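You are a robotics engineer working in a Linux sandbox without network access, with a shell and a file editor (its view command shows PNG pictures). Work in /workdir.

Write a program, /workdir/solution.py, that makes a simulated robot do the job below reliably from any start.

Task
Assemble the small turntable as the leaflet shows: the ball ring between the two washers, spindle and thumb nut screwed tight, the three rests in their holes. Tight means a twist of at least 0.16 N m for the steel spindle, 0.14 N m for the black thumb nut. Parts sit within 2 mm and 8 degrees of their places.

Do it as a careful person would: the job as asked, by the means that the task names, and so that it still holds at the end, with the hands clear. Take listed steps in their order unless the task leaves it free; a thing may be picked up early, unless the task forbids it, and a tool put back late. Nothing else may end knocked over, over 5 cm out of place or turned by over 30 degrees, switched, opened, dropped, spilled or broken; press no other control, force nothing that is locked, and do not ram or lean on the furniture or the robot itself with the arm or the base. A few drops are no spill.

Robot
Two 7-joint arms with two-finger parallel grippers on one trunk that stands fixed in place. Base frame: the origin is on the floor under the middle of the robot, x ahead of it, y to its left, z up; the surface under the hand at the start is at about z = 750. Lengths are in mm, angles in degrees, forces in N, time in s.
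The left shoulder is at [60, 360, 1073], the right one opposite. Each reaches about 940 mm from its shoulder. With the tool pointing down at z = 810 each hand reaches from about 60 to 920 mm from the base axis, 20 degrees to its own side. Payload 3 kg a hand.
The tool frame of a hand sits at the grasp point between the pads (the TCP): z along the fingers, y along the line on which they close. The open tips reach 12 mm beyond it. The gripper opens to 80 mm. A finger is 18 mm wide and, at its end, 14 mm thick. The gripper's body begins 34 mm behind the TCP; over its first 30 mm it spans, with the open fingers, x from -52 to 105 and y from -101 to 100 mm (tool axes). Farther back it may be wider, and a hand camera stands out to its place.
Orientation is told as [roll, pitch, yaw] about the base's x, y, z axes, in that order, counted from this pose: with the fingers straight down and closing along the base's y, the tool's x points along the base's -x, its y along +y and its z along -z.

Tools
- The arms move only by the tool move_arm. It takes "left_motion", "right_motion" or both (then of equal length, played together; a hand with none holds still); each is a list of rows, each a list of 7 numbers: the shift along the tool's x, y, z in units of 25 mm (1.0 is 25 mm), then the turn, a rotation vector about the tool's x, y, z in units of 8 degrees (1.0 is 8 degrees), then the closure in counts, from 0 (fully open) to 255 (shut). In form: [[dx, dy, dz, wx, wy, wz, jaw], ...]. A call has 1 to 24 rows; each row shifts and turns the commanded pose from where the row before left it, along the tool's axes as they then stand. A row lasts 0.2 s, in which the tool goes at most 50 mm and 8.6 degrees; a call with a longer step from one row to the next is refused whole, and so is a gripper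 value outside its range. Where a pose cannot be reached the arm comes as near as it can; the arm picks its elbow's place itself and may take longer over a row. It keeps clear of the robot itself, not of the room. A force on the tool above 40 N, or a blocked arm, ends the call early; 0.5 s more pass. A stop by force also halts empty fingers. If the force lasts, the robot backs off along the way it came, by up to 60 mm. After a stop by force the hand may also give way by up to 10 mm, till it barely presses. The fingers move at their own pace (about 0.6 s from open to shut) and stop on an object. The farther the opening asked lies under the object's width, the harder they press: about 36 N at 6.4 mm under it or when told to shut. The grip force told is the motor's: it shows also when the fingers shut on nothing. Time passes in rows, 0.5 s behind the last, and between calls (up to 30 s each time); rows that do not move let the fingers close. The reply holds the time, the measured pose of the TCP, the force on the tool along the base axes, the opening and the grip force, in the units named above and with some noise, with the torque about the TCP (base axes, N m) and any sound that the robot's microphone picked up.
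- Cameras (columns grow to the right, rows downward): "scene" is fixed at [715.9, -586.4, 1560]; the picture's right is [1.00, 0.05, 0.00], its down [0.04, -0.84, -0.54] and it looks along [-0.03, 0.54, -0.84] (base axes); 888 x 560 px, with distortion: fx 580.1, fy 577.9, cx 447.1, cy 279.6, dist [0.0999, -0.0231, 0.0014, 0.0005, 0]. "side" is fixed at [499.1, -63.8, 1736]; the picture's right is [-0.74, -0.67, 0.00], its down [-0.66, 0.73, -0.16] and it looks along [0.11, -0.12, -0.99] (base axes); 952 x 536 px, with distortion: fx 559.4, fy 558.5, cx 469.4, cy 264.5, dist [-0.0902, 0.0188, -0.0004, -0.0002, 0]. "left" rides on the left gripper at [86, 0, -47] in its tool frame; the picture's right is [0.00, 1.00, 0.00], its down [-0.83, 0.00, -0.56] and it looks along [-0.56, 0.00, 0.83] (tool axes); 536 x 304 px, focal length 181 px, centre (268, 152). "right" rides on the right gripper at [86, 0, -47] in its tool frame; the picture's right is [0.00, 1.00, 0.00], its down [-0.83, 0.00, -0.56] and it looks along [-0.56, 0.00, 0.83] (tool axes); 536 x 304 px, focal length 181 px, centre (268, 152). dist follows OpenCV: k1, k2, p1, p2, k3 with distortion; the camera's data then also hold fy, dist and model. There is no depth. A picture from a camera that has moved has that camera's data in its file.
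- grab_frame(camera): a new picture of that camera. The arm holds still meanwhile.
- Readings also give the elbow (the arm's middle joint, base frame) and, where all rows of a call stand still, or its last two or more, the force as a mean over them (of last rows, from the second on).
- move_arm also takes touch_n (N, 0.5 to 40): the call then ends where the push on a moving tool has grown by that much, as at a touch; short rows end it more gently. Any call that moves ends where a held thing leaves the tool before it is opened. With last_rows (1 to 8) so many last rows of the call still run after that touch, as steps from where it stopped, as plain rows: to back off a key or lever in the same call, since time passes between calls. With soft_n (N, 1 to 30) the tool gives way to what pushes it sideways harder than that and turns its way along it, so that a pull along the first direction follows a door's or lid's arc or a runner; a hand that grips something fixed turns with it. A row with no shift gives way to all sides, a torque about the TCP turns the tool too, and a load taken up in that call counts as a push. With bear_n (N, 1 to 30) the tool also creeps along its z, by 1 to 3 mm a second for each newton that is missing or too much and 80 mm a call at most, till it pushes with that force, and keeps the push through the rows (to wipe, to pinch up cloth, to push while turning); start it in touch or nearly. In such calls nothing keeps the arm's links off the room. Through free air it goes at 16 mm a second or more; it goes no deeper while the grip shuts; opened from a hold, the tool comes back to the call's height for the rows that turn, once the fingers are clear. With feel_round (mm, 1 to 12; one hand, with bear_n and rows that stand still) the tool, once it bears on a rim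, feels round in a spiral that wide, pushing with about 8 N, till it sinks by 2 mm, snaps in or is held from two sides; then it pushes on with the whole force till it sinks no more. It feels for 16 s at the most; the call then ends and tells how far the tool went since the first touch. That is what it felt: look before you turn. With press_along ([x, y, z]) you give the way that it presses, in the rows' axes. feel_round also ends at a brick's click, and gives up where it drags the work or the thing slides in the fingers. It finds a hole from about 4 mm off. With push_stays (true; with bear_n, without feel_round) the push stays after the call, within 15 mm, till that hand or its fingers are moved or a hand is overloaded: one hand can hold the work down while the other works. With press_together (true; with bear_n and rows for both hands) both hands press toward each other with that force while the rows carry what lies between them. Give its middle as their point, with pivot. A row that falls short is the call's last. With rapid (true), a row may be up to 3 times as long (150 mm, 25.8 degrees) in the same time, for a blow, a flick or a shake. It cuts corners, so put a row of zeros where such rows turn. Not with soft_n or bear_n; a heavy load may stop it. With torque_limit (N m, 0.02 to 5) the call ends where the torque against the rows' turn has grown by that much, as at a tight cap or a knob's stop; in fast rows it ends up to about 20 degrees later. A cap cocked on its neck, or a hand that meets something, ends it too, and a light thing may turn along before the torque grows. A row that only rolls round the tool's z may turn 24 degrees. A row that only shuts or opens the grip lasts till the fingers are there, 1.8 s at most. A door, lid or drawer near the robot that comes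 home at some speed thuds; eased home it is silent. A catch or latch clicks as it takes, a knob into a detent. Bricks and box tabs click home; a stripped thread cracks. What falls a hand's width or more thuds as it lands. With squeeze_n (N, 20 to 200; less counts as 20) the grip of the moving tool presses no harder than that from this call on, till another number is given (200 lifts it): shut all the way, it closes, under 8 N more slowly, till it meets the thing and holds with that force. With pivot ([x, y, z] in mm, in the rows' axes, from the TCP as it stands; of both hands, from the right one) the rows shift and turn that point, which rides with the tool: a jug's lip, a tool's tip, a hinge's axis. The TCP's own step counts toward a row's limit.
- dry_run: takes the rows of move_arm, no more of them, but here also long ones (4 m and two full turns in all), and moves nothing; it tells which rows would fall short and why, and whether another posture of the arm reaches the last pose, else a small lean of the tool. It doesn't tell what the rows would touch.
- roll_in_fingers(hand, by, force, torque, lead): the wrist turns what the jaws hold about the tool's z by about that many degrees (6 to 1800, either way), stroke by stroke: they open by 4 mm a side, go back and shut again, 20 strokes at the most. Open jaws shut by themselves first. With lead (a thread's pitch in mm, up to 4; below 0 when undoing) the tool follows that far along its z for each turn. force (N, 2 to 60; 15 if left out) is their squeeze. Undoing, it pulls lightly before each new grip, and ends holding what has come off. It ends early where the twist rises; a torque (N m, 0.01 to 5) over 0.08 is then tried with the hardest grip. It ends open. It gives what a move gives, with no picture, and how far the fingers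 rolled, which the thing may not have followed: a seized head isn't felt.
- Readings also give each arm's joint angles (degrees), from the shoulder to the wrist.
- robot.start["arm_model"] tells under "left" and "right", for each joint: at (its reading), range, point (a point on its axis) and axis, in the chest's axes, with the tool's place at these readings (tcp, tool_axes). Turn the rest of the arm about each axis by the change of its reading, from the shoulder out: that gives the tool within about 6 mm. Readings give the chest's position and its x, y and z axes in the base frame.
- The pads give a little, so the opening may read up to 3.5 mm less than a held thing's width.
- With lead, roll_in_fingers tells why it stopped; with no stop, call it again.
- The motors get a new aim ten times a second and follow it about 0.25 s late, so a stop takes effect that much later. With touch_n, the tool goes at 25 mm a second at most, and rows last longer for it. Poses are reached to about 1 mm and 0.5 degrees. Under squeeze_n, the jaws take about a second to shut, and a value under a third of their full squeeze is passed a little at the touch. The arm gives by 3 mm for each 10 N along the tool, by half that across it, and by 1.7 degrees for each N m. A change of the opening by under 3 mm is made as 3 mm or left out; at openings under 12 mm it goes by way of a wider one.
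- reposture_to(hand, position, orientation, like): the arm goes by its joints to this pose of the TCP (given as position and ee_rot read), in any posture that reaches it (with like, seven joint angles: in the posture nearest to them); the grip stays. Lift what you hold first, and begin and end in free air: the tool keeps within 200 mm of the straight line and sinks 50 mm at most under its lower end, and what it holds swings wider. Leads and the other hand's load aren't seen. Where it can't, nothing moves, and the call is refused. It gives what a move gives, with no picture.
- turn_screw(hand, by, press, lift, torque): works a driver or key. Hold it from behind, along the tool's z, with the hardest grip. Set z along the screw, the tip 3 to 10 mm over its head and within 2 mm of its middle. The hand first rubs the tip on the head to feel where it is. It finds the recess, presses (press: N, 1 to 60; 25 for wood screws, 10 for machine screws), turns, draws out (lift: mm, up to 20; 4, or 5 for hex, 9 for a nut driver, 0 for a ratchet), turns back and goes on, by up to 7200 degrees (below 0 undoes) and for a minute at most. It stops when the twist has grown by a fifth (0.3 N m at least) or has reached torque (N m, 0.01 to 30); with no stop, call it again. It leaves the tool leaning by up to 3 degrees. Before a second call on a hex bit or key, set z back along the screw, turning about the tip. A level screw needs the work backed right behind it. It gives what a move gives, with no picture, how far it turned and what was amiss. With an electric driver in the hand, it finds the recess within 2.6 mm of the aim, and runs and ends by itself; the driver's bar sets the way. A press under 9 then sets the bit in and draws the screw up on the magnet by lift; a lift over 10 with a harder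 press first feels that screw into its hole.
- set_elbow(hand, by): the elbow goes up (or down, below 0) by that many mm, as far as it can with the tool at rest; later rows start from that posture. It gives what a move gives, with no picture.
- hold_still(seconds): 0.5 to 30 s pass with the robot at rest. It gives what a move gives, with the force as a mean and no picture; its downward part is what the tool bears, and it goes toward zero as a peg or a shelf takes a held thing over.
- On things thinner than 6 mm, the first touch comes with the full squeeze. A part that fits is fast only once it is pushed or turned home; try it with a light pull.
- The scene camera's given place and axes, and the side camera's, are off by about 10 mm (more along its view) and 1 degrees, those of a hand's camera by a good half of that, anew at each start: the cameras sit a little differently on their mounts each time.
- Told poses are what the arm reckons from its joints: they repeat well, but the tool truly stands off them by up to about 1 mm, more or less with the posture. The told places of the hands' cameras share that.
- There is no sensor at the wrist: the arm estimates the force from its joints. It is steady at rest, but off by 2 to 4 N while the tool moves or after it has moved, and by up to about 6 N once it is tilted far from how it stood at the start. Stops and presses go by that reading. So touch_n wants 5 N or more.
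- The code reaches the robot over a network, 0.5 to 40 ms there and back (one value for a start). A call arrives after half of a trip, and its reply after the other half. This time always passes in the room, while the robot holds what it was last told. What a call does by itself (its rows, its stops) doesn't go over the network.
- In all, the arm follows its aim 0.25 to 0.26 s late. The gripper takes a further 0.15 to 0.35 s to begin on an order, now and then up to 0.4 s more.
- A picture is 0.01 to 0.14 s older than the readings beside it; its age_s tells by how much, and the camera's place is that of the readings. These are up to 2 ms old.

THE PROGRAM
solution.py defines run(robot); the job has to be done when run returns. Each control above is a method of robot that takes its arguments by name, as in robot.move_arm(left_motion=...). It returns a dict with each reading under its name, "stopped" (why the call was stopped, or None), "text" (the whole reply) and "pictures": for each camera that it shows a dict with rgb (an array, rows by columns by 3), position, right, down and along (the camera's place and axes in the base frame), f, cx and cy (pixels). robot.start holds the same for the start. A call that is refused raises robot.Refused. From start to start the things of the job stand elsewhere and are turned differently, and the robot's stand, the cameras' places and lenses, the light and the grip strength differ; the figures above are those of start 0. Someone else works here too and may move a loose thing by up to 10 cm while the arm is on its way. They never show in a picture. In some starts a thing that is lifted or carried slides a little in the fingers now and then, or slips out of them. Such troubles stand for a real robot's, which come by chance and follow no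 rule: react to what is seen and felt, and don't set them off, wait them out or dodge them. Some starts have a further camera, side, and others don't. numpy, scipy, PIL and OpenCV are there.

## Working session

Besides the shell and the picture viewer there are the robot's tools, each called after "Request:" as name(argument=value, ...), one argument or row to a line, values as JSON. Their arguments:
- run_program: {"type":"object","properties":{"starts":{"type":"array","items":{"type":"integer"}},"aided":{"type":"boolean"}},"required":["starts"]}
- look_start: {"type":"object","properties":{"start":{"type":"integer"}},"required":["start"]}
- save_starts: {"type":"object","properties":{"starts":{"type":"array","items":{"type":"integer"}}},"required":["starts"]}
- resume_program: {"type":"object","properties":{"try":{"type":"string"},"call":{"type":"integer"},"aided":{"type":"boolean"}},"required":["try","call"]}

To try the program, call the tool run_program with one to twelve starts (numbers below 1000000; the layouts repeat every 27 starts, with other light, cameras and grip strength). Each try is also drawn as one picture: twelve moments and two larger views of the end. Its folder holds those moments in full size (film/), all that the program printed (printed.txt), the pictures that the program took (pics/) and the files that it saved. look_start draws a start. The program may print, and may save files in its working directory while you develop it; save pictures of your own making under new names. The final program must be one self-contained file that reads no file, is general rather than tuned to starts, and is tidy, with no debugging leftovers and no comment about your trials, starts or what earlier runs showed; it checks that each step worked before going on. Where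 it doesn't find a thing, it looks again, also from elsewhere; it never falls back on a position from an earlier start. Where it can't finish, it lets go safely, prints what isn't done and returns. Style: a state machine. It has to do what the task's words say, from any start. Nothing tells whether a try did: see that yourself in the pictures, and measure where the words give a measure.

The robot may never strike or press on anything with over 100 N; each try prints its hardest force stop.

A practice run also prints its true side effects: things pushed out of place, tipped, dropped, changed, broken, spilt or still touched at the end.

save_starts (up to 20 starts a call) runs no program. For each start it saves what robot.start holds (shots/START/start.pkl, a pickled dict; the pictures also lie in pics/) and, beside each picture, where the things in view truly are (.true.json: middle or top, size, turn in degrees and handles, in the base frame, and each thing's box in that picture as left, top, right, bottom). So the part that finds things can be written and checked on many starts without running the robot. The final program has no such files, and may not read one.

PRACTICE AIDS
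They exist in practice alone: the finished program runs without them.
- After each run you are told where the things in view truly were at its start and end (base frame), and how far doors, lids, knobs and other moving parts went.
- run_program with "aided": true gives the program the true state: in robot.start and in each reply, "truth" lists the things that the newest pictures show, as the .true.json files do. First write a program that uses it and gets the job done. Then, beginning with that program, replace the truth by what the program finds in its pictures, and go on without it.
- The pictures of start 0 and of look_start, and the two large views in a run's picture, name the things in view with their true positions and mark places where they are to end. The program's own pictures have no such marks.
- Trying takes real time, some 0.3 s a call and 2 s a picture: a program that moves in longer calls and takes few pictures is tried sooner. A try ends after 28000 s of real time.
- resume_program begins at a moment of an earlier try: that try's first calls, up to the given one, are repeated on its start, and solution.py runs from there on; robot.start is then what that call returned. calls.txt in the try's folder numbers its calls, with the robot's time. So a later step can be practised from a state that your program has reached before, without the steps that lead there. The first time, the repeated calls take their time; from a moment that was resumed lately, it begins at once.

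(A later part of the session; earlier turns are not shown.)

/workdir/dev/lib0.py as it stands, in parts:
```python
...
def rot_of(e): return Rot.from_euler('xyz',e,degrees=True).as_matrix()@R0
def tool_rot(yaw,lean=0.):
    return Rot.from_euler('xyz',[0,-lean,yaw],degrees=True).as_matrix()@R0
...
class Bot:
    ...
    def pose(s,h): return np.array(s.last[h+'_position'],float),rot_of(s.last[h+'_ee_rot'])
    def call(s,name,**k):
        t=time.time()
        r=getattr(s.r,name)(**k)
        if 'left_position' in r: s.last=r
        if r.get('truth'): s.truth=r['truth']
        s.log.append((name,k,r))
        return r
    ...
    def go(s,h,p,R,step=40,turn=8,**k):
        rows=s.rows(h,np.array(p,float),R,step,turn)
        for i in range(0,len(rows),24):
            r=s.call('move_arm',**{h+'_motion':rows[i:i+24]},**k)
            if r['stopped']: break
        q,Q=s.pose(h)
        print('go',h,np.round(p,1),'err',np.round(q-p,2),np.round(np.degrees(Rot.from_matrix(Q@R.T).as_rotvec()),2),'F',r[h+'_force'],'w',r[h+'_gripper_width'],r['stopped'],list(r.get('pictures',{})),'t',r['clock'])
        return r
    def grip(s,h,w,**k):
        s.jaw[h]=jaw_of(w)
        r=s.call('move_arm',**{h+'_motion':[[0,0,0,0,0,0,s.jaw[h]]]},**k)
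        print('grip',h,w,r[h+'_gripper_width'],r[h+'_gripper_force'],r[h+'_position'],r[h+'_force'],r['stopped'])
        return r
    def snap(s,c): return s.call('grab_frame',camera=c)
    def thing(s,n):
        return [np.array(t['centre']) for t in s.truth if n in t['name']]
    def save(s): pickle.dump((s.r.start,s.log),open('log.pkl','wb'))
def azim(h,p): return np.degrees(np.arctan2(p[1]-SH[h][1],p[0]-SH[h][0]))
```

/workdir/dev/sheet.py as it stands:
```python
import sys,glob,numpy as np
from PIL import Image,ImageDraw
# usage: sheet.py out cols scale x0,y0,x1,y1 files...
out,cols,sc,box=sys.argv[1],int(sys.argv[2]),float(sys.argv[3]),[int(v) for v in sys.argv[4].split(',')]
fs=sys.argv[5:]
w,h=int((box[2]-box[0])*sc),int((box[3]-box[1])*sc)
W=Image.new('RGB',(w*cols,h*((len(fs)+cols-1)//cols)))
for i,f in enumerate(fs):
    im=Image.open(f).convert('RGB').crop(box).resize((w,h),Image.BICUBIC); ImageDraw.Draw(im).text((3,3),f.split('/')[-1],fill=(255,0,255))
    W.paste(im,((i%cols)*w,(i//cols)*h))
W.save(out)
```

View /workdir/view/a.png

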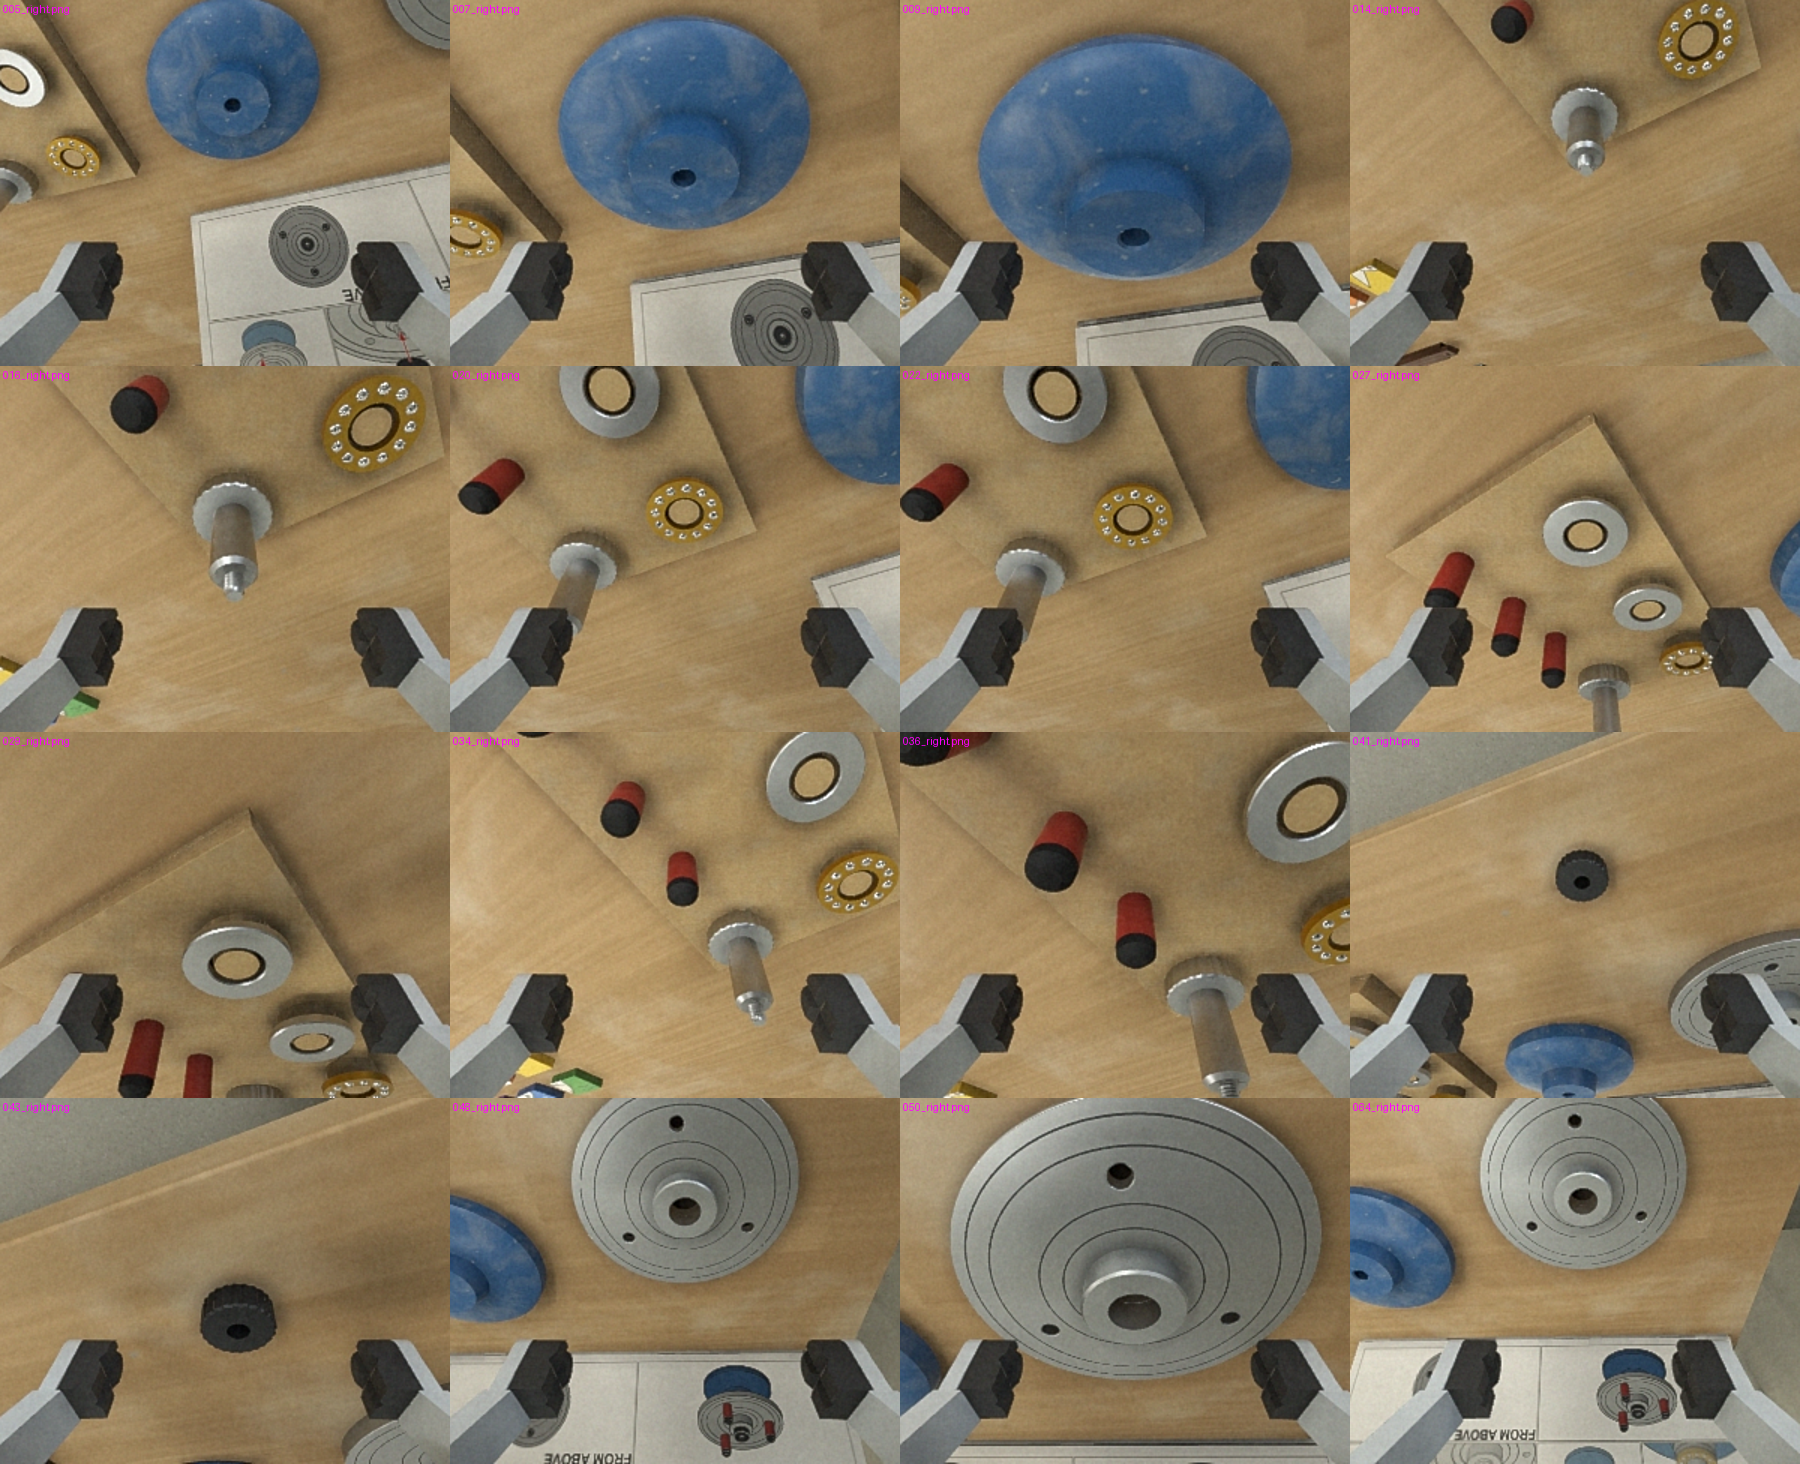

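```bash
cd /workdir; cat > dev/ex2.py <<'E'
def run(robot):
    b=Bot(robot)
    T={n:b.thing(n) for n in ['foot','spindle','washer','ring','head','nut','rest']}
    try:
        h='right'
        b.go('left',[450,400,1070],tool_rot(0))
        for n,z in [('foot',810),('spindle',845),('ring',845),('washer',830),('rest',845),('nut',785),('head',810)]:
            p=T[n][0].copy(); yaw=azim(h,p)
            b.go(h,[p[0],p[1],900],tool_rot(yaw))
            for dy in [-80,0,80,160]:
                R=tool_rot(yaw+dy)
                b.go(h,[p[0],p[1],z+30],R)
                b.go(h,np.array([p[0],p[1],z])+R[:,0]*0,R); b.snap(h)
                b.go(h,np.array([p[0],p[1],z+20])-R[:,0]*(50 if n in('foot','head','nut') or dy else 0),R); b.snap(h)
            b.go(h,[p[0],p[1],900],tool_rot(yaw))
        for n,z,w in [('spindle',802,45),('ring',785,56),('washer',784,56),('rest',789,36),('nut',764,50),('head',773,60)]:
            p=T[n][0].copy(); yaw=azim(h,p); R=tool_rot(yaw)
            b.go(h,[p[0],p[1],900],R); b.grip(h,w)
            b.go(h,[p[0],p[1],z+30],R);b.go(h,[p[0],p[1],z],R,step=10,touch_n=8); b.snap(h)
            b.grip(h,0); print(n,b.last['text']) if n=='spindle' else 0
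            b.snap(h); q=b.pose(h)[0]
            b.go(h,q+[0,0,25],R,step=10); b.snap(h); b.go(h,q+[0,0,100],R); b.snap(h)
            r=b.call('hold_still',seconds=1); print(n,'weight',r[h+'_force'],r[h+'_moment'],[t for t in b.truth if n in t['name']][0])
            b.go(h,q+[0,0,25],R); b.go(h,q,R,step=5,touch_n=8); b.grip(h,w)
            b.go(h,[p[0],p[1],900],R)
    finally: b.save()
E
cat dev/lib0.py dev/ex2.py > solution.py
```

```text
(no output)
```

Request:
run_program(
  starts=[1],
  aided=true,
)

```text
start 1: the program ran to its end; ended at 274 s after 251 calls; force stops 0; side effects: none; picture: runs/004_start1/film.png
truly, at the start (base frame, mm): iron turntable foot middle [655.0, -88.0, 767.0], turned -42.0 degrees; steel washer middle [649.0, -271.0, 776.0], turned -49.0 degrees; brass ball ring middle [751.0, -181.0, 777.0], turned -49.0 degrees; steel washer middle [700.0, -226.0, 776.0], turned -49.0 degrees; turntable head middle [497.0, 9.0, 761.0], turned 136.0 degrees; red pot rest middle [756.0, -275.0, 777.0], turned -49.0 degrees; red pot rest middle [722.0, -305.0, 777.0], turned -49.0 degrees; red pot rest middle [687.0, -336.0, 777.0], turned -49.0 degrees; steel spindle middle [807.0, -230.0, 791.0], turned 131.0 degrees; black thumb nut middle [451.0, -173.0, 755.0], turned 111.0 degrees; small turntable leaflet middle [738.0, 155.0, 883.0], turned -49.0 degrees; parts holder middle [725.0, -254.0, 763.0], turned -49.0 degrees
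truly, at the end (base frame, mm): iron turntable foot middle [655.0, -88.0, 767.0], turned -42.0 degrees; steel washer middle [649.0, -271.0, 776.0], turned -49.0 degrees; brass ball ring middle [751.0, -181.0, 777.0], turned -49.0 degrees; steel washer middle [700.0, -226.0, 776.0], turned -49.0 degrees; turntable head middle [497.0, 8.0, 761.0], turned 136.0 degrees; red pot rest middle [756.0, -276.0, 777.0], turned -48.0 degrees; red pot rest middle [722.0, -305.0, 777.0], turned -49.0 degrees; red pot rest middle [687.0, -336.0, 777.0], turned -49.0 degrees; steel spindle middle [808.0, -231.0, 791.0], turned 132.0 degrees; black thumb nut middle [450.0, -173.0, 755.0], turned 111.0 degrees; small turntable leaflet middle [738.0, 155.0, 883.0], turned -49.0 degrees; parts holder middle [725.0, -254.0, 763.0], turned -49.0 degrees
] [ 0.18 -0.14 -0.26] F [1.2, 0.9, 1.0] w 36.3 None [] t 242.7
grip right 50 50.3 0.3 [451.6, -171.6, 899.8] [-0.5, 0.6, 0.9] None
go right [ 451. -173.  794.] err [-0.7 -0.3 -0.8] [-0.22  0.23  0.04] F [-0.8, 1.5, 2.1] w 50.3 None [] t 245.1
go right [ 451. -173.  764.] err [0.1 0.  0.6] [-0.   -0.22  0.04] F [0.0, 0.6, 0.7] w 50.3 None [] t 246.8
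grip right 0 27.4 19.8 [451.2, -173.1, 764.6] [0.3, 0.5, 0.3] None
go right [ 451.2 -173.1  789.6] err [ 0.2  0.  -0.1] [-0.   -0.22  0.04] F [0.7, 0.9, -1.3] w 27.4 None [] t 249.1
go right [ 451.2 -173.1  864.6] err [ 0.6 -0.9  0. ] [ 0.14  0.4  -0.06] F [0.9, 1.1, -2.0] w 27.4 None [] t 250.0
nut weight [0.0, 1.0, -0.6] [-0.08, 0.02, -0.15] {'name': 'black thumb nut', 'centre': [451.0, -174.0, 856.0], 'size': [28.0, 28.0, 11.0], 'yaw': 111.0, 'tilt': 1, 'foot_top_z': [850.0, 862.0]}
go right [ 451.2 -173.1  789.6] err [ 0.4  0.  -0.5] [-0.05 -0.36  0.04] F [-0.6, 2.0, -0.1] w 27.4 None [] t 252.5
go right [ 451.2 -173.1  764.6] err [-0.4  0.3  0. ] [ 0.14  0.18 -0.06] F [0.8, 1.0, -0.5] w 27.4 None [] t 254.0
grip right 50 50.3 0.1 [450.9, -172.8, 764.4] [0.9, 0.9, -0.6] None
go right [ 451. -173.  900.] err [ 0.5 -0.5  0.3] [0.   0.   0.04] F [0.1, -0.3, -0.8] w 50.3 None [] t 256.7
go right [497.   9. 900.] err [0.1 0.  0.2] [0.08 0.06 0.02] F [0.2, 0.7, 0.6] w 50.3 None [] t 259.2
grip right 60 60.3 0.0 [497.5, 8.8, 900.2] [0.6, 0.1, 0.2] None
go right [497.   9. 803.] err [-0.2  0.9 -0.9] [0.01 0.14 0.02] F [-0.1, -0.4, 0.5] w 60.3 None [] t 262.0
go right [497.   9. 773.] err [ 0.4 -0.7  0.7] [-0.16 -0.27  0.02] F [0.0, 0.0, 0.6] w 60.3 None [] t 263.7
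grip right 0 41.8 19.5 [497.1, 8.3, 773.4] [0.4, -0.4, 0.1] None
go right [497.1   8.3 798.4] err [ 0.6  0.2 -0.3] [-0.05  0.22  0.02] F [0.6, 0.4, -4.8] w 41.8 None [] t 266.5
go right [497.1   8.3 873.4] err [-0.9 -0.7  0.2] [-0.02 -0.28 -0.08] F [1.6, 0.1, -5.5] w 41.8 None [] t 267.5
head weight [1.0, 0.0, -5.1] [0.14, 0.0, -0.1] {'name': 'turntable head', 'centre': [496.0, 8.0, 862.0], 'size': [148.0, 150.0, 23.0], 'yaw': 136.0, 'tilt': 0, 'foot_top_z': [850.0, 874.0]}
go right [497.1   8.3 798.4] err [-0.1  0.7 -0.2] [0.15 0.13 0.02] F [0.1, 0.4, -3.2] w 41.8 None [] t 270.0
go right [497.1   8.3 773.4] err [0.  0.2 0.1] [0.08 0.06 0.02] F [-0.6, 0.5, -3.2] w 41.8 None [] t 271.5
grip right 60 59.6 0.0 [497.1, 8.4, 773.6] [1.0, 0.2, -0.3] None
go right [497.   9. 900.] err [-0.3 -0.4 -0.2] [0.08 0.06 0.02] F [-0.7, -0.6, -0.9] w 59.6 None [] t 274.0
```

```bash
cd /workdir; grep -E "^grip right 0|weight|^right_|sound" runs/004_start1/printed.txt | cut -c1-220;  python3 dev/sheet.py view/a.png 6 2.5 208,150,328,304 $(ls runs/004_start1/pics/*right.png | tail -24 | awk 'NR%4==2 || NR%4==0' | awk '{a[NR]=$0} END{for(i=1;i<=NR;i+=2)print a[i];for(i=2;i<=NR;i+=2)print a[i]}')
```

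```text
grip right 0 19.6 20.1 [807.2, -230.7, 801.5] [0.3, 1.4, 0.3] None
right_position: [807.2, -230.7, 801.5]
right_ee_rot: [-0.2, 0.0, 9.6]
right_force: [0.3, 1.4, 0.3]
right_mean force: [0.57, 1.0, 0.36]
right_moment: [-0.07, -0.02, 0.0]
right_gripper_width: 19.6
right_gripper_force: 20.1
right_joint angles: [-11.6, 64.4, 34.1, 66.4, -36.3, 59.3, 15.7]
right_elbow: [376.9, -377.8, 1148.1]
spindle weight [-0.6, 0.0, -3.1] [-0.04, -0.09, -0.21] {'name': 'steel spindle', 'centre': [808.0, -232.0, 892.0], 'size': [42.0, 42.0, 68.0], 'yaw': 132.0, 'tilt': 0, 'foot_top_z': [858.0, 926.0]}
grip right 0 38.9 19.7 [751.1, -180.3, 785.6] [0.2, -0.7, 0.4] None
ring weight [0.6, 0.2, -1.6] [0.09, 0.0, -0.12] {'name': 'brass ball ring', 'centre': [751.0, -182.0, 877.0], 'size': [40.0, 40.0, 6.0], 'yaw': -49.0, 'tilt': 1, 'foot_top_z': [874.0, 880.0]}
grip right 0 38.9 20.1 [648.5, -270.9, 784.7] [0.6, 1.4, 1.2] None
washer weight [-0.1, 1.1, -1.0] [-0.05, -0.13, -0.11] {'name': 'steel washer', 'centre': [649.0, -271.0, 876.0], 'size': [40.0, 40.0, 4.0], 'yaw': -49.0, 'tilt': 0, 'foot_top_z': [874.0, 878.0]}
grip right 0 15.2 20.3 [756.3, -275.0, 788.5] [1.7, 1.2, -0.2] None
rest weight [0.7, 1.1, -1.3] [-0.06, -0.05, -0.2] {'name': 'red pot rest', 'centre': [757.0, -275.0, 878.0], 'size': [16.0, 16.0, 40.0], 'yaw': -48.0, 'tilt': 0, 'foot_top_z': [858.0, 897.0]}
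grip right 0 27.4 19.8 [451.2, -173.1, 764.6] [0.3, 0.5, 0.3] None
nut weight [0.0, 1.0, -0.6] [-0.08, 0.02, -0.15] {'name': 'black thumb nut', 'centre': [451.0, -174.0, 856.0], 'size': [28.0, 28.0, 11.0], 'yaw': 111.0, 'tilt': 1, 'foot_top_z': [850.0, 862.0]}
grip right 0 41.8 19.5 [497.1, 8.3, 773.4] [0.4, -0.4, 0.1] None
head weight [1.0, 0.0, -5.1] [0.14, 0.0, -0.1] {'name': 'turntable head', 'centre': [496.0, 8.0, 862.0], 'size': [148.0, 150.0, 23.0], 'yaw': 136.0, 'tilt': 0, 'foot_top_z': [850.0, 874.0]}
```

View /workdir/view/a.png

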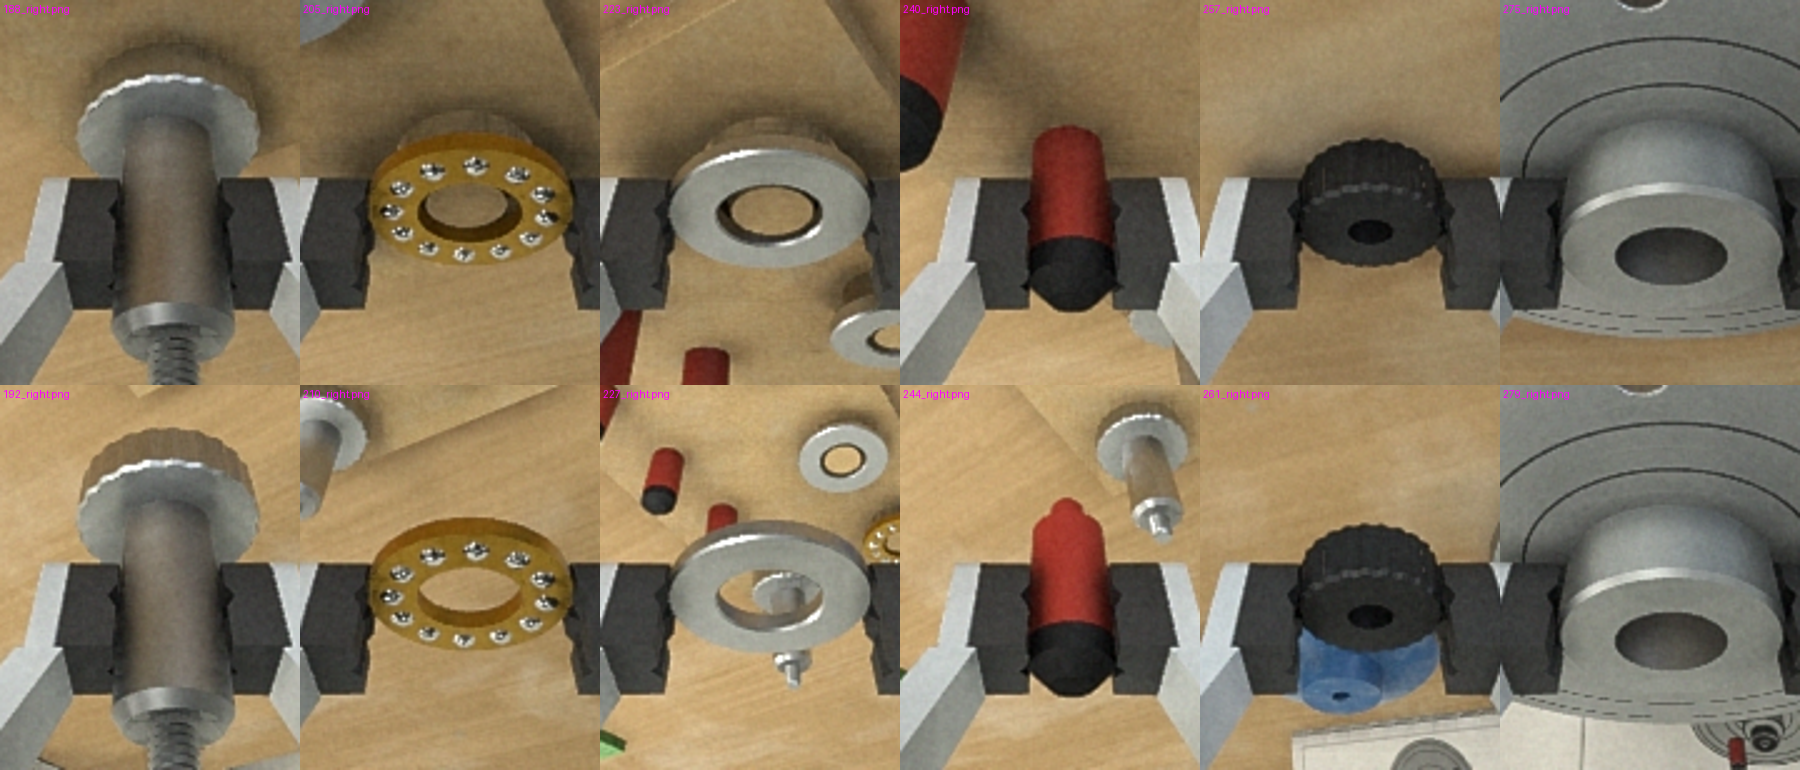

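```bash
cd /workdir; cat > dev/an1.py <<'E'
import sys; sys.path.insert(0,'dev')
from lib0 import *
st,log=pickle.load(open(sys.argv[1]+'/log.pkl','rb'))
h='right'
p=np.array(st[h+'_position']);R=rot_of(st[h+'_ee_rot'])
E=[];J=[]
for i,(n,k,r) in enumerate(log):
    if n=='move_arm' and h+'_motion' in k:
        for row in k[h+'_motion']:
            p=p+R@np.array(row[:3])*25; R=R@Rot.from_rotvec(np.radians(np.array(row[3:6])*8)).as_matrix()
        q=np.array(r[h+'_position']);Q=rot_of(r[h+'_ee_rot'])
        e=np.r_[q-p,np.degrees(Rot.from_matrix(Q@R.T).as_rotvec())]; E.append(e)
        if i%8==0 or r['stopped']: print(i,np.round(e,2),r['stopped'],list(k)[1:],r[h+'_joint angles'])
E=np.array(E); print(E.mean(0).round(2),E.std(0).round(2))
E
python3 dev/an1.py runs/004_start1
```

```text
8 [-0.28  0.22  0.08  0.33  0.05 -0.  ] None [] [14.8, 39.6, 10.4, 102.5, -10.0, 38.5, 6.3]
24 [ 0.4   0.04 -1.44 -0.18 -0.21 -0.08] None [] [13.9, 51.5, -6.0, 69.2, 5.4, 59.5, 77.7]
32 [ 0.64 -0.2  -1.66 -0.08 -0.18 -0.04] None [] [5.0, 52.2, 7.2, 69.7, -6.3, 58.4, 3.3]
40 [ 0.58  0.54 -2.23 -0.31  0.13  0.3 ] None [] [-10.7, 59.1, 32.2, 68.1, -31.6, 61.2, -146.1]
56 [ 0.69 -0.22 -2.01 -0.12 -0.03  0.57] None [] [-4.4, 44.9, 24.2, 85.5, -21.3, 54.0, -68.5]
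64 [ 0.59  0.03 -1.68 -0.13 -0.08  0.15] None [] [-18.0, 43.3, 39.5, 98.0, -33.9, 51.3, -138.6]
88 [ 0.85 -1.4  -3.35  0.02 -0.14  0.03] None [] [-6.2, 21.9, 15.3, 117.0, -8.1, 42.3, 5.5]
96 [ 1.31 -0.65 -2.62 -0.11 -0.33  0.26] None [] [-4.3, 43.3, 13.6, 90.0, -12.7, 48.0, 7.3]
112 [ 1.12 -1.47 -2.76 -0.3   0.22  0.13] None [] [4.9, 13.7, 18.2, 149.1, -13.5, 18.9, 89.5]
120 [ 0.8  -1.49 -2.67 -0.34 -0.07  0.13] None [] [-8.0, 23.2, 29.4, 138.6, -29.1, 23.7, 21.2]
128 [ 0.77 -1.22 -2.21 -0.44 -0.04  0.63] None [] [-36.3, 33.7, 51.8, 143.0, -62.6, 29.5, -116.2]
144 [-0.11 -1.26 -2.05 -0.32  0.21  0.5 ] None [] [-17.5, 46.0, 59.4, 118.6, -54.6, 49.3, -45.1]
152 [ 0.48 -2.07 -1.96 -0.19  0.14  0.21] None [] [-27.0, 52.5, 68.4, 126.7, -67.3, 53.3, -115.2]
160 [ 1.83  0.36 -2.72 -0.14  0.16  0.32] None [] [-11.6, 64.4, 34.1, 66.4, -36.3, 59.3, 15.7]
168 [ 2.05  0.01 -1.91  0.09 -0.01  0.23] None ['touch_n'] [-11.4, 64.3, 33.7, 66.4, -35.8, 59.2, 15.2]
176 [ 1.58 -0.1  -1.95 -0.13  0.05  0.39] None [] [-12.6, 58.3, 35.1, 82.8, -38.9, 50.9, 19.9]
184 [ 1.15 -0.09 -2.65 -0.13  0.05  0.7 ] None ['touch_n'] [-11.8, 58.1, 34.3, 82.4, -38.1, 51.4, 19.5]
192 [ 1.42 -1.22 -2.22 -0.15  0.03  0.6 ] None [] [-26.2, 41.9, 34.5, 113.7, -39.9, 36.7, 26.0]
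200 [ 1.87 -1.68 -2.22 -0.1   0.34  0.23] None ['touch_n'] [-27.0, 42.2, 35.2, 113.7, -40.2, 36.9, 26.3]
208 [ 1.77 -0.51 -3.08 -0.06  0.05  0.25] None [] [-19.9, 55.3, 33.3, 86.9, -36.7, 49.0, 19.8]
216 [ 1.7  -0.88 -3.38 -0.07  0.15  0.49] None ['touch_n'] [-20.4, 55.7, 34.0, 86.4, -37.2, 49.8, 19.5]
224 [ 0.04 -2.92 -2.52 -0.14  0.21  0.45] None [] [-16.7, 28.6, 32.7, 143.4, -52.8, 19.0, 38.4]
232 [ 0.17 -2.96 -2.82 -0.01  0.16  0.51] None ['touch_n'] [-16.6, 28.5, 32.8, 143.5, -51.5, 19.1, 37.3]
240 [-0.93 -2.98 -3.19 -0.15  0.18  0.62] None [] [-100.6, -42.4, 142.7, 118.0, 45.2, 34.7, -29.8]
248 [-0.87 -2.31 -3.39 -0.07  0.24  0.71] None ['touch_n'] [-101.2, -42.2, 143.2, 117.9, 45.0, 34.8, -29.7]
[ 0.73 -0.95 -2.25 -0.1   0.05  0.32] [0.82 1.04 0.8  0.15 0.19 0.22]
```

```bash
cd /workdir; cat > dev/an1.py <<'E'
import sys; sys.path.insert(0,'dev')
from lib0 import *
st,log=pickle.load(open(sys.argv[1]+'/log.pkl','rb'))
h='right'
p=np.array(st[h+'_position']);R=rot_of(st[h+'_ee_rot'])
E=[];J=[];q0=p.copy()
for i,(n,k,r) in enumerate(log):
    if n=='move_arm' and h+'_motion' in k:
        p0=p.copy()
        for row in k[h+'_motion']:
            p=p+R@np.array(row[:3])*25; R=R@Rot.from_rotvec(np.radians(np.array(row[3:6])*8)).as_matrix()
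        q=np.array(r[h+'_position']);Q=rot_of(r[h+'_ee_rot'])
        e=np.r_[q-p,np.degrees(Rot.from_matrix(Q@R.T).as_rotvec())]; E.append(e)
        if i<60: print(i,np.round(e,1),np.round(p-p0),len(k[h+'_motion']))
        J.append((q-q0)-(p-p0)); q0=q
E=np.array(E);J=np.array(J)
print('step err std',J.std(0))
for lag in [1,2,3,5,10,20]: print(lag,(E[lag:]-E[:-lag]).std(0).round(2))
E
python3 dev/an1.py runs/004_start1
```

```text
1 [-0.1  0.1 -1.2 -0.2  0.4  0.1] [  88.  267. -178.] 9
2 [-0.6 -0.3 -1.3  0.2  0.  -0.4] [  1.   0. -59.] 11
3 [-0.3  0.3 -0.5 -0.  -0.   0.2] [  0.   0. -30.] 1
5 [-0.3  0.4 -1.2  0.2 -0.2 -0.1] [ 28. -42.  19.] 2
7 [-0.9  0.3 -0.  -0.2  0.2  0.3] [-28.  41.  11.] 11
8 [-0.3  0.2  0.1  0.3  0.  -0. ] [  1.   0. -31.] 1
10 [-0.7 -0.1 -0.2  0.1 -0.1  0.2] [45. 21. 20.] 2
12 [-0.1 -0.2 -1.  -0.  -0.1  0.3] [-45. -20.  10.] 10
13 [-0.3  0.1 -0.1 -0.  -0.1  0.1] [ -1.  -0. -29.] 1
15 [ 0.5 -0.4 -0.2 -0.2 -0.  -0.1] [-12.  48.  19.] 2
17 [ 0.2  0.3 -0.4 -0.1 -0.3  0.5] [ 12. -48.  10.] 11
18 [-0.3  0.3 -0.1  0.  -0.1  0.4] [  0.  -1. -30.] 1
20 [-0.3 -0.2 -0.6 -0.2 -0.1  0.2] [-49.  -4.  20.] 2
22 [ 0.4 -0.6 -1.  -0.1  0.1 -0.1] [50.  4. 70.] 20
23 [-0.3 -0.3 -1.4 -0.1 -0.1  0.1] [ 151. -141.    1.] 6
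24 [ 0.4  0.  -1.4 -0.2 -0.2 -0.1] [  0.  -1. -25.] 11
25 [ 0.2  0.  -1.7 -0.2 -0.2  0. ] [ -1.  -0. -30.] 1
27 [ 0.4  0.9 -1.2 -0.1 -0.2  0.2] [ 17. -47.  20.] 2
29 [ 0.5 -0.3 -1.7 -0.3 -0.1  0.4] [-17.  46.  10.] 10
30 [ 0.5 -0.5 -1.7 -0.4 -0.   0.4] [ -0.   1. -30.] 1
32 [ 0.6 -0.2 -1.7 -0.1 -0.2 -0. ] [ 0. -0. 20.] 1
34 [ 0.9  0.2 -2.2 -0.1 -0.3  0.4] [-0. -0. 10.] 11
35 [ 0.5  0.5 -0.8  0.2 -0.2  0.1] [ -0.  -0. -29.] 1
37 [ 0.1 -0.  -1.8 -0.3 -0.3  0.2] [ 1. 50. 18.] 2
39 [ 0.9 -0.2 -1.7 -0.2  0.1  0.3] [ -0. -50.  11.] 10
40 [ 0.6  0.5 -2.2 -0.3  0.1  0.3] [ -1.   0. -30.] 1
42 [ 0.8 -0.3 -1.8 -0.1 -0.1  0.1] [-49.   8.  20.] 2
44 [ 0.8 -0.1 -2.2  0.1  0.   0.2] [49. -8. 34.] 20
45 [ 0.1  0.5 -2.6 -0.3 -0.1  0. ] [-56.  49.   0.] 2
46 [ 0.7 -0.6 -1.9 -0.2  0.3  0. ] [  0.  -1. -24.] 10
47 [ 0.3 -0.  -1.1 -0.3  0.1  0.1] [ -0.   1. -31.] 1
49 [ 0.1  0.6 -1.6 -0.4 -0.   0.3] [ 21. -46.  19.] 2
51 [ 0.3 -0.3 -1.5 -0.3 -0.1  0.2] [-20.  45.  11.] 10
52 [ 0.4  0.4 -1.2 -0.1  0.1  0.4] [ -0.   1. -30.] 1
54 [ 0.2 -0.3 -1.5  0.1  0.2  0.5] [-0. -1. 20.] 1
56 [ 0.7 -0.2 -2.  -0.1 -0.   0.6] [ 0.  1. 10.] 10
57 [ 0.4 -0.1 -1.8 -0.3 -0.2  0.3] [ -1.  -0. -29.] 1
59 [ 0.5 -0.4 -1.7 -0.4  0.1  0. ] [-3. 50. 20.] 2
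step err std [0.4673709  0.56498815 0.52429813]
1 [0.47 0.57 0.52 0.18 0.17 0.2 ]
2 [0.52 0.58 0.59 0.21 0.19 0.22]
3 [0.59 0.66 0.64 0.23 0.19 0.23]
5 [0.69 0.8  0.68 0.2  0.18 0.24]
10 [0.9  1.   0.72 0.21 0.2  0.25]
20 [1.11 1.17 0.79 0.22 0.21 0.26]
```

```bash
cd /workdir; cat > dev/data.py <<'E'
import sys; sys.path.insert(0,'/workdir/dev')
from lib0 import *
import cv2
def load(run):
    st,log=pickle.load(open(f'/workdir/runs/{run}/log.pkl','rb'))
    V=[];last=st
    for n,k,r in log:
        if 'left_position' in r: last=r
        if n=='grab_frame':
            c=k['camera']; V.append(dict(cam=c,pic=r['pictures'][c],state=last,truth=r.get('truth')))
    return st,V
E
cat > dev/an2.py <<'E'
from data import *
st,V=load('004_start1')
print(len(V))
D=[]
for v in V:
    p=v['pic'];s=v['state'];R=rot_of(s['right_ee_rot']);t=np.array(s['right_position'])
    C=np.c_[p['right'],p['down'],p['along']]
    D.append(np.r_[R.T@(p['position']-t),np.degrees(Rot.from_matrix(R.T@C).as_rotvec())])
D=np.array(D);print(D.mean(0).round(3),D.std(0).round(3)); print({k:x for k,x in V[0]['pic'].items() if k!='rgb'})
def ortho(p,c,z,half,res):
    g=np.arange(-half,half+res,res);X,Y=np.meshgrid(g+c[0],-g+c[1]);P=np.stack([X,Y,0*X+z],-1)-p['position']
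    w=P@p['along'];u=p['f']*(P@p['right'])/w+p['cx']-.5;vv=p['f']*(P@p['down'])/w+p['cy']-.5
    return cv2.remap(p['rgb'],u.astype('f4'),vv.astype('f4'),cv2.INTER_CUBIC)
rows=[np.hstack([ortho(V[i]['pic'],(497,9),758,90,.4) for i in (49,51,53,55)]),np.hstack([ortho(V[i]['pic'],(655,-88),784,90,.4) for i in (1,3,5,7)])]
cv2.imwrite('view/a.png',np.vstack(rows)[...,::-1])
E
cd dev && cd .. && PYTHONPATH=dev python3 dev/an2.py
```

```text
Traceback (most recent call last):
  File "/workdir/dev/an2.py", line 1, in <module>
    from data import *
  File "/workdir/dev/data.py", line 3, in <module>
    import cv2
ModuleNotFoundError: No module named 'cv2'
```

View /workdir/view/a.png

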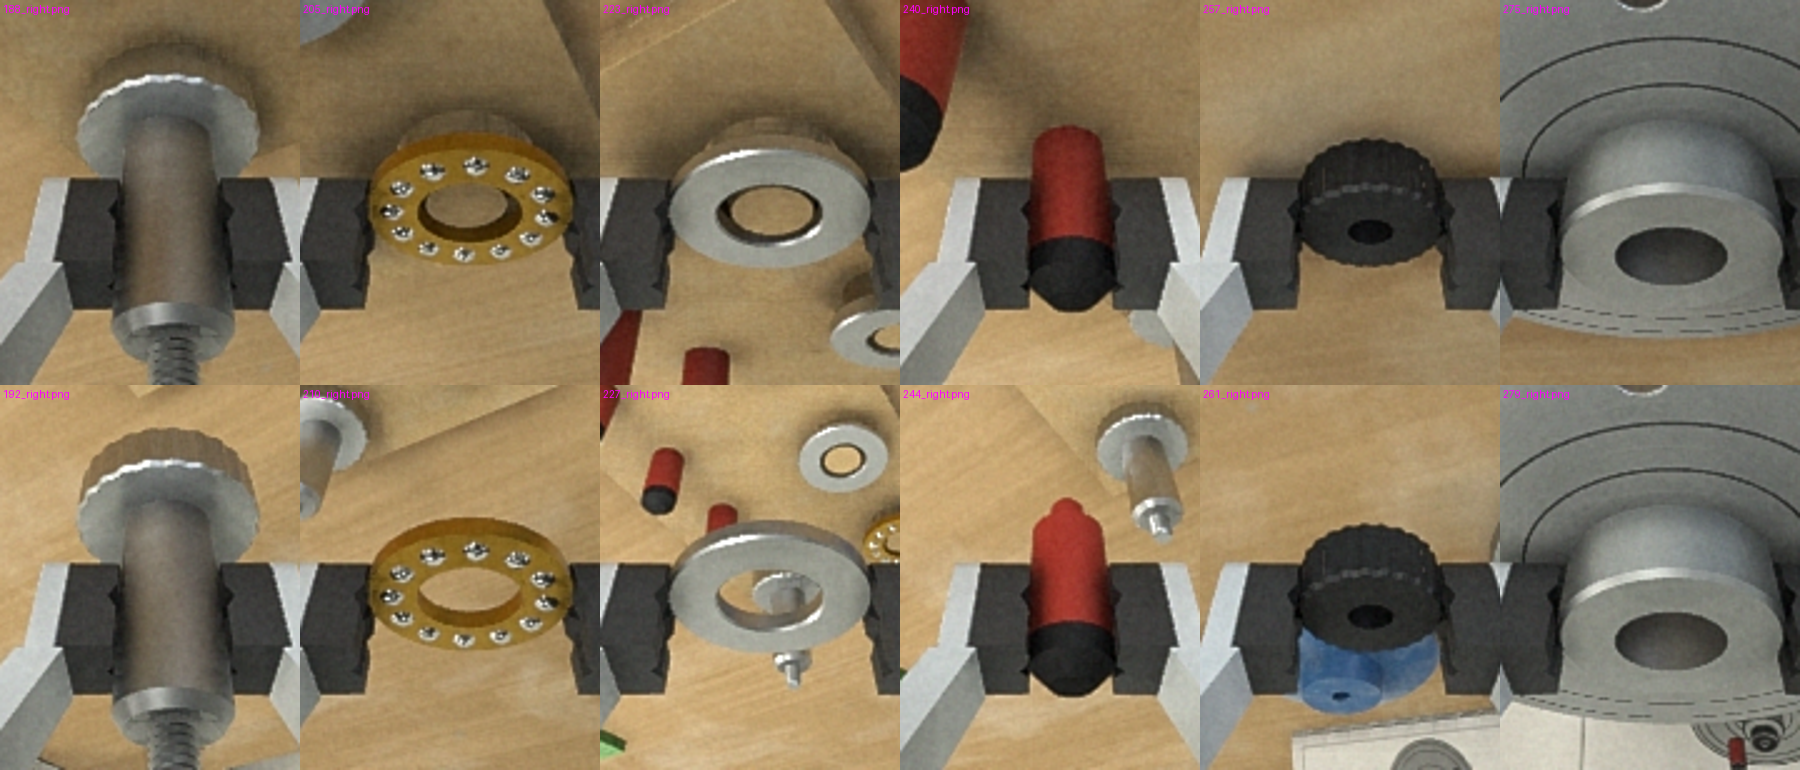

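```bash
cd /workdir; echo $PYTHONPATH; python3 dev/an2.py
```

```text
80
[ 8.5462e+01 -6.2000e-02 -4.6726e+01 -2.6836e+01 -2.6835e+01  8.7081e+01] [0.593 0.52  0.171 0.09  0.069 0.04 ]
{'position': array([606.5, -17. , 857.2]), 'right': array([8.166e-01, 5.773e-01, 3.000e-04]), 'down': array([ 0.4761, -0.6736,  0.5653]), 'along': array([ 0.3264, -0.4616, -0.8248]), 'f': 180.6, 'cx': 268.0, 'cy': 152.0, 'age_s': 0.11}
```

```bash
cd /workdir; cat > dev/an3.py <<'E'
from data import *
st,V=load('004_start1')
for v in V[::3]:
    p=v['pic'];s=v['state'];R=rot_of(s['right_ee_rot']);t=np.array(s['right_position'])
    d=p['position']-t-R@np.array([86,0,-47])
    C=np.c_[p['right'],p['down'],p['along']]
    print(t,s['right_ee_rot'],'base',d.round(2),'tool',(R.T@d).round(2),(R.T@C)[:,2].round(4))
E
python3 dev/an3.py
```

```text
[655.3 -87.5 810.8] [-0.1, -0.2, -54.8] base [ 0.8   0.04 -0.3 ] tool [-0.42  0.68  0.3 ] [-0.5625  0.0021  0.8268]
[700.  -67.4 829.6] [-0.3, 0.0, 24.8] base [0.77 0.45 0.  ] tool [-0.89  0.08 -0.  ] [-0.5638  0.      0.826 ]
[654.3 -87.9 810.3] [-0.2, -0.2, -175.5] base [ 0.49  0.4  -0.4 ] tool [ 0.52 -0.36  0.4 ] [-0.5615 -0.001   0.8275]
[ 824.2 -276.2  865.3] [0.0, 0.1, -70.0] base [ 0.89  0.06 -0.35] tool [-0.24  0.85  0.35] [-0.5625  0.0021  0.8268]
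[ 806.4 -229.7  846.4] [0.1, -0.3, 89.6] base [ 0.82  0.74 -0.25] tool [-0.75 -0.82  0.25] [-5.624e-01 -4.000e-04  8.268e-01]
[ 758.  -221.9  865.4] [-0.3, 0.2, 169.7] base [0.59 0.19 0.  ] tool [ 0.55 -0.29  0.  ] [-0.5619 -0.0015  0.8273]
[ 751.1 -180.1  845.3] [0.2, 0.2, 14.7] base [ 0.78 -0.06 -0.5 ] tool [-0.75 -0.26  0.5 ] [-0.5642  0.001   0.8256]
[ 747.5 -131.6  865.4] [0.3, 0.1, 94.2] base [ 0.76  0.67 -0.25] tool [-0.61 -0.81  0.24] [-0.5631 -0.0013  0.8264]
[ 648.9 -270.5  830.5] [-0.1, 0.0, -71.4] base [ 0.95 -0.13 -0.2 ] tool [-0.43  0.86  0.2 ] [-0.5622  0.0011  0.827 ]
[ 649.2 -271.2  849.6] [0.2, 0.0, 8.6] base [ 0.91  0.32 -0.3 ] tool [-0.95  0.18  0.3 ] [-5.632e-01  4.000e-04  8.263e-01]
[ 648.6 -270.2  830.1] [-0.3, 0.0, 168.5] base [ 0.38  0.39 -0.3 ] tool [ 0.29 -0.45  0.3 ] [-5.607e-01 -4.000e-04  8.280e-01]
[ 771.  -322.1  863.6] [-0.3, 0.2, -73.1] base [ 0.72 -0.2  -0.5 ] tool [-0.4   0.63  0.49] [-0.5628  0.001   0.8266]
[ 756.1 -274.8  845.2] [0.0, 0.1, 86.9] base [ 0.65  0.19 -0.35] tool [-0.23 -0.63  0.35] [-0.5634 -0.0013  0.8262]
[ 706.8 -264.6  864.9] [0.2, 0.0, 166.7] base [ 0.77  0.32 -0.4 ] tool [ 0.67 -0.49  0.4 ] [-0.5618 -0.001   0.8272]
[ 451.2 -172.9  784.4] [-0.2, 0.0, 25.7] base [ 1.16  0.15 -0.3 ] tool [-1.11 -0.37  0.3 ] [-5.640e-01  4.000e-04  8.258e-01]
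[ 437.1 -124.8  805.1] [0.0, 0.0, 105.2] base [ 0.65  0.49 -0.2 ] tool [-0.3  -0.76  0.2 ] [-0.5633 -0.0023  0.8262]
[497.2   9.1 810.7] [0.2, -0.2, -39.9] base [ 1.01 -0.04 -0.3 ] tool [-0.8   0.61  0.3 ] [-0.5624  0.0012  0.8269]
[536.   41.4 830.3] [0.0, -0.1, 40.4] base [ 0.95  0.29 -0.45] tool [-0.92 -0.4   0.45] [-0.5642  0.      0.8257]
[496.9   9.1 809.3] [-0.2, -0.1, -160.0] base [ 0.65 -0.09 -0.45] tool [0.58 0.31 0.45] [-5.610e-01  3.000e-04  8.278e-01]
[ 807.2 -230.7  801.5] [-0.2, 0.0, 9.6] base [ 1.12  0.38 -0.1 ] tool [-1.17  0.19  0.1 ] [-5.633e-01  3.000e-04  8.262e-01]
[ 751.1 -180.2  785.7] [0.1, -0.4, 14.6] base [ 1.02  0.44 -0.2 ] tool [-1.09  0.17  0.21] [-5.640e-01 -2.000e-04  8.259e-01]
[ 751.4 -181.   885.8] [0.0, 0.1, 14.6] base [ 0.84  0.46 -0.15] tool [-0.93  0.23  0.15] [-0.5642  0.0014  0.8256]
[ 648.6 -271.1  809.7] [0.0, 0.1, 8.4] base [ 1.2   0.15 -0.35] tool [-1.21 -0.03  0.35] [-5.637e-01 -1.000e-04  8.260e-01]
[ 756.3 -275.   788.5] [0.0, -0.1, 6.7] base [ 0.59  0.24 -0.25] tool [-0.62  0.17  0.25] [-5.638e-01  8.000e-04  8.259e-01]
[ 451.1 -173.   764.6] [-0.1, -0.2, 25.6] base [ 1.04  0.56 -0.6 ] tool [-1.18  0.05  0.6 ] [-5.639e-01  1.000e-04  8.259e-01]
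[ 451.8 -174.   864.6] [0.3, 0.3, 25.5] base [ 0.99  0.44 -0.25] tool [-1.09 -0.03  0.24] [-0.5634  0.      0.8262]
[497.7   8.5 798.1] [0.1, 0.2, 40.2] base [ 0.91  0.27 -0.4 ] tool [-0.87 -0.38  0.4 ] [-5.639e-01  5.000e-04  8.258e-01]
```

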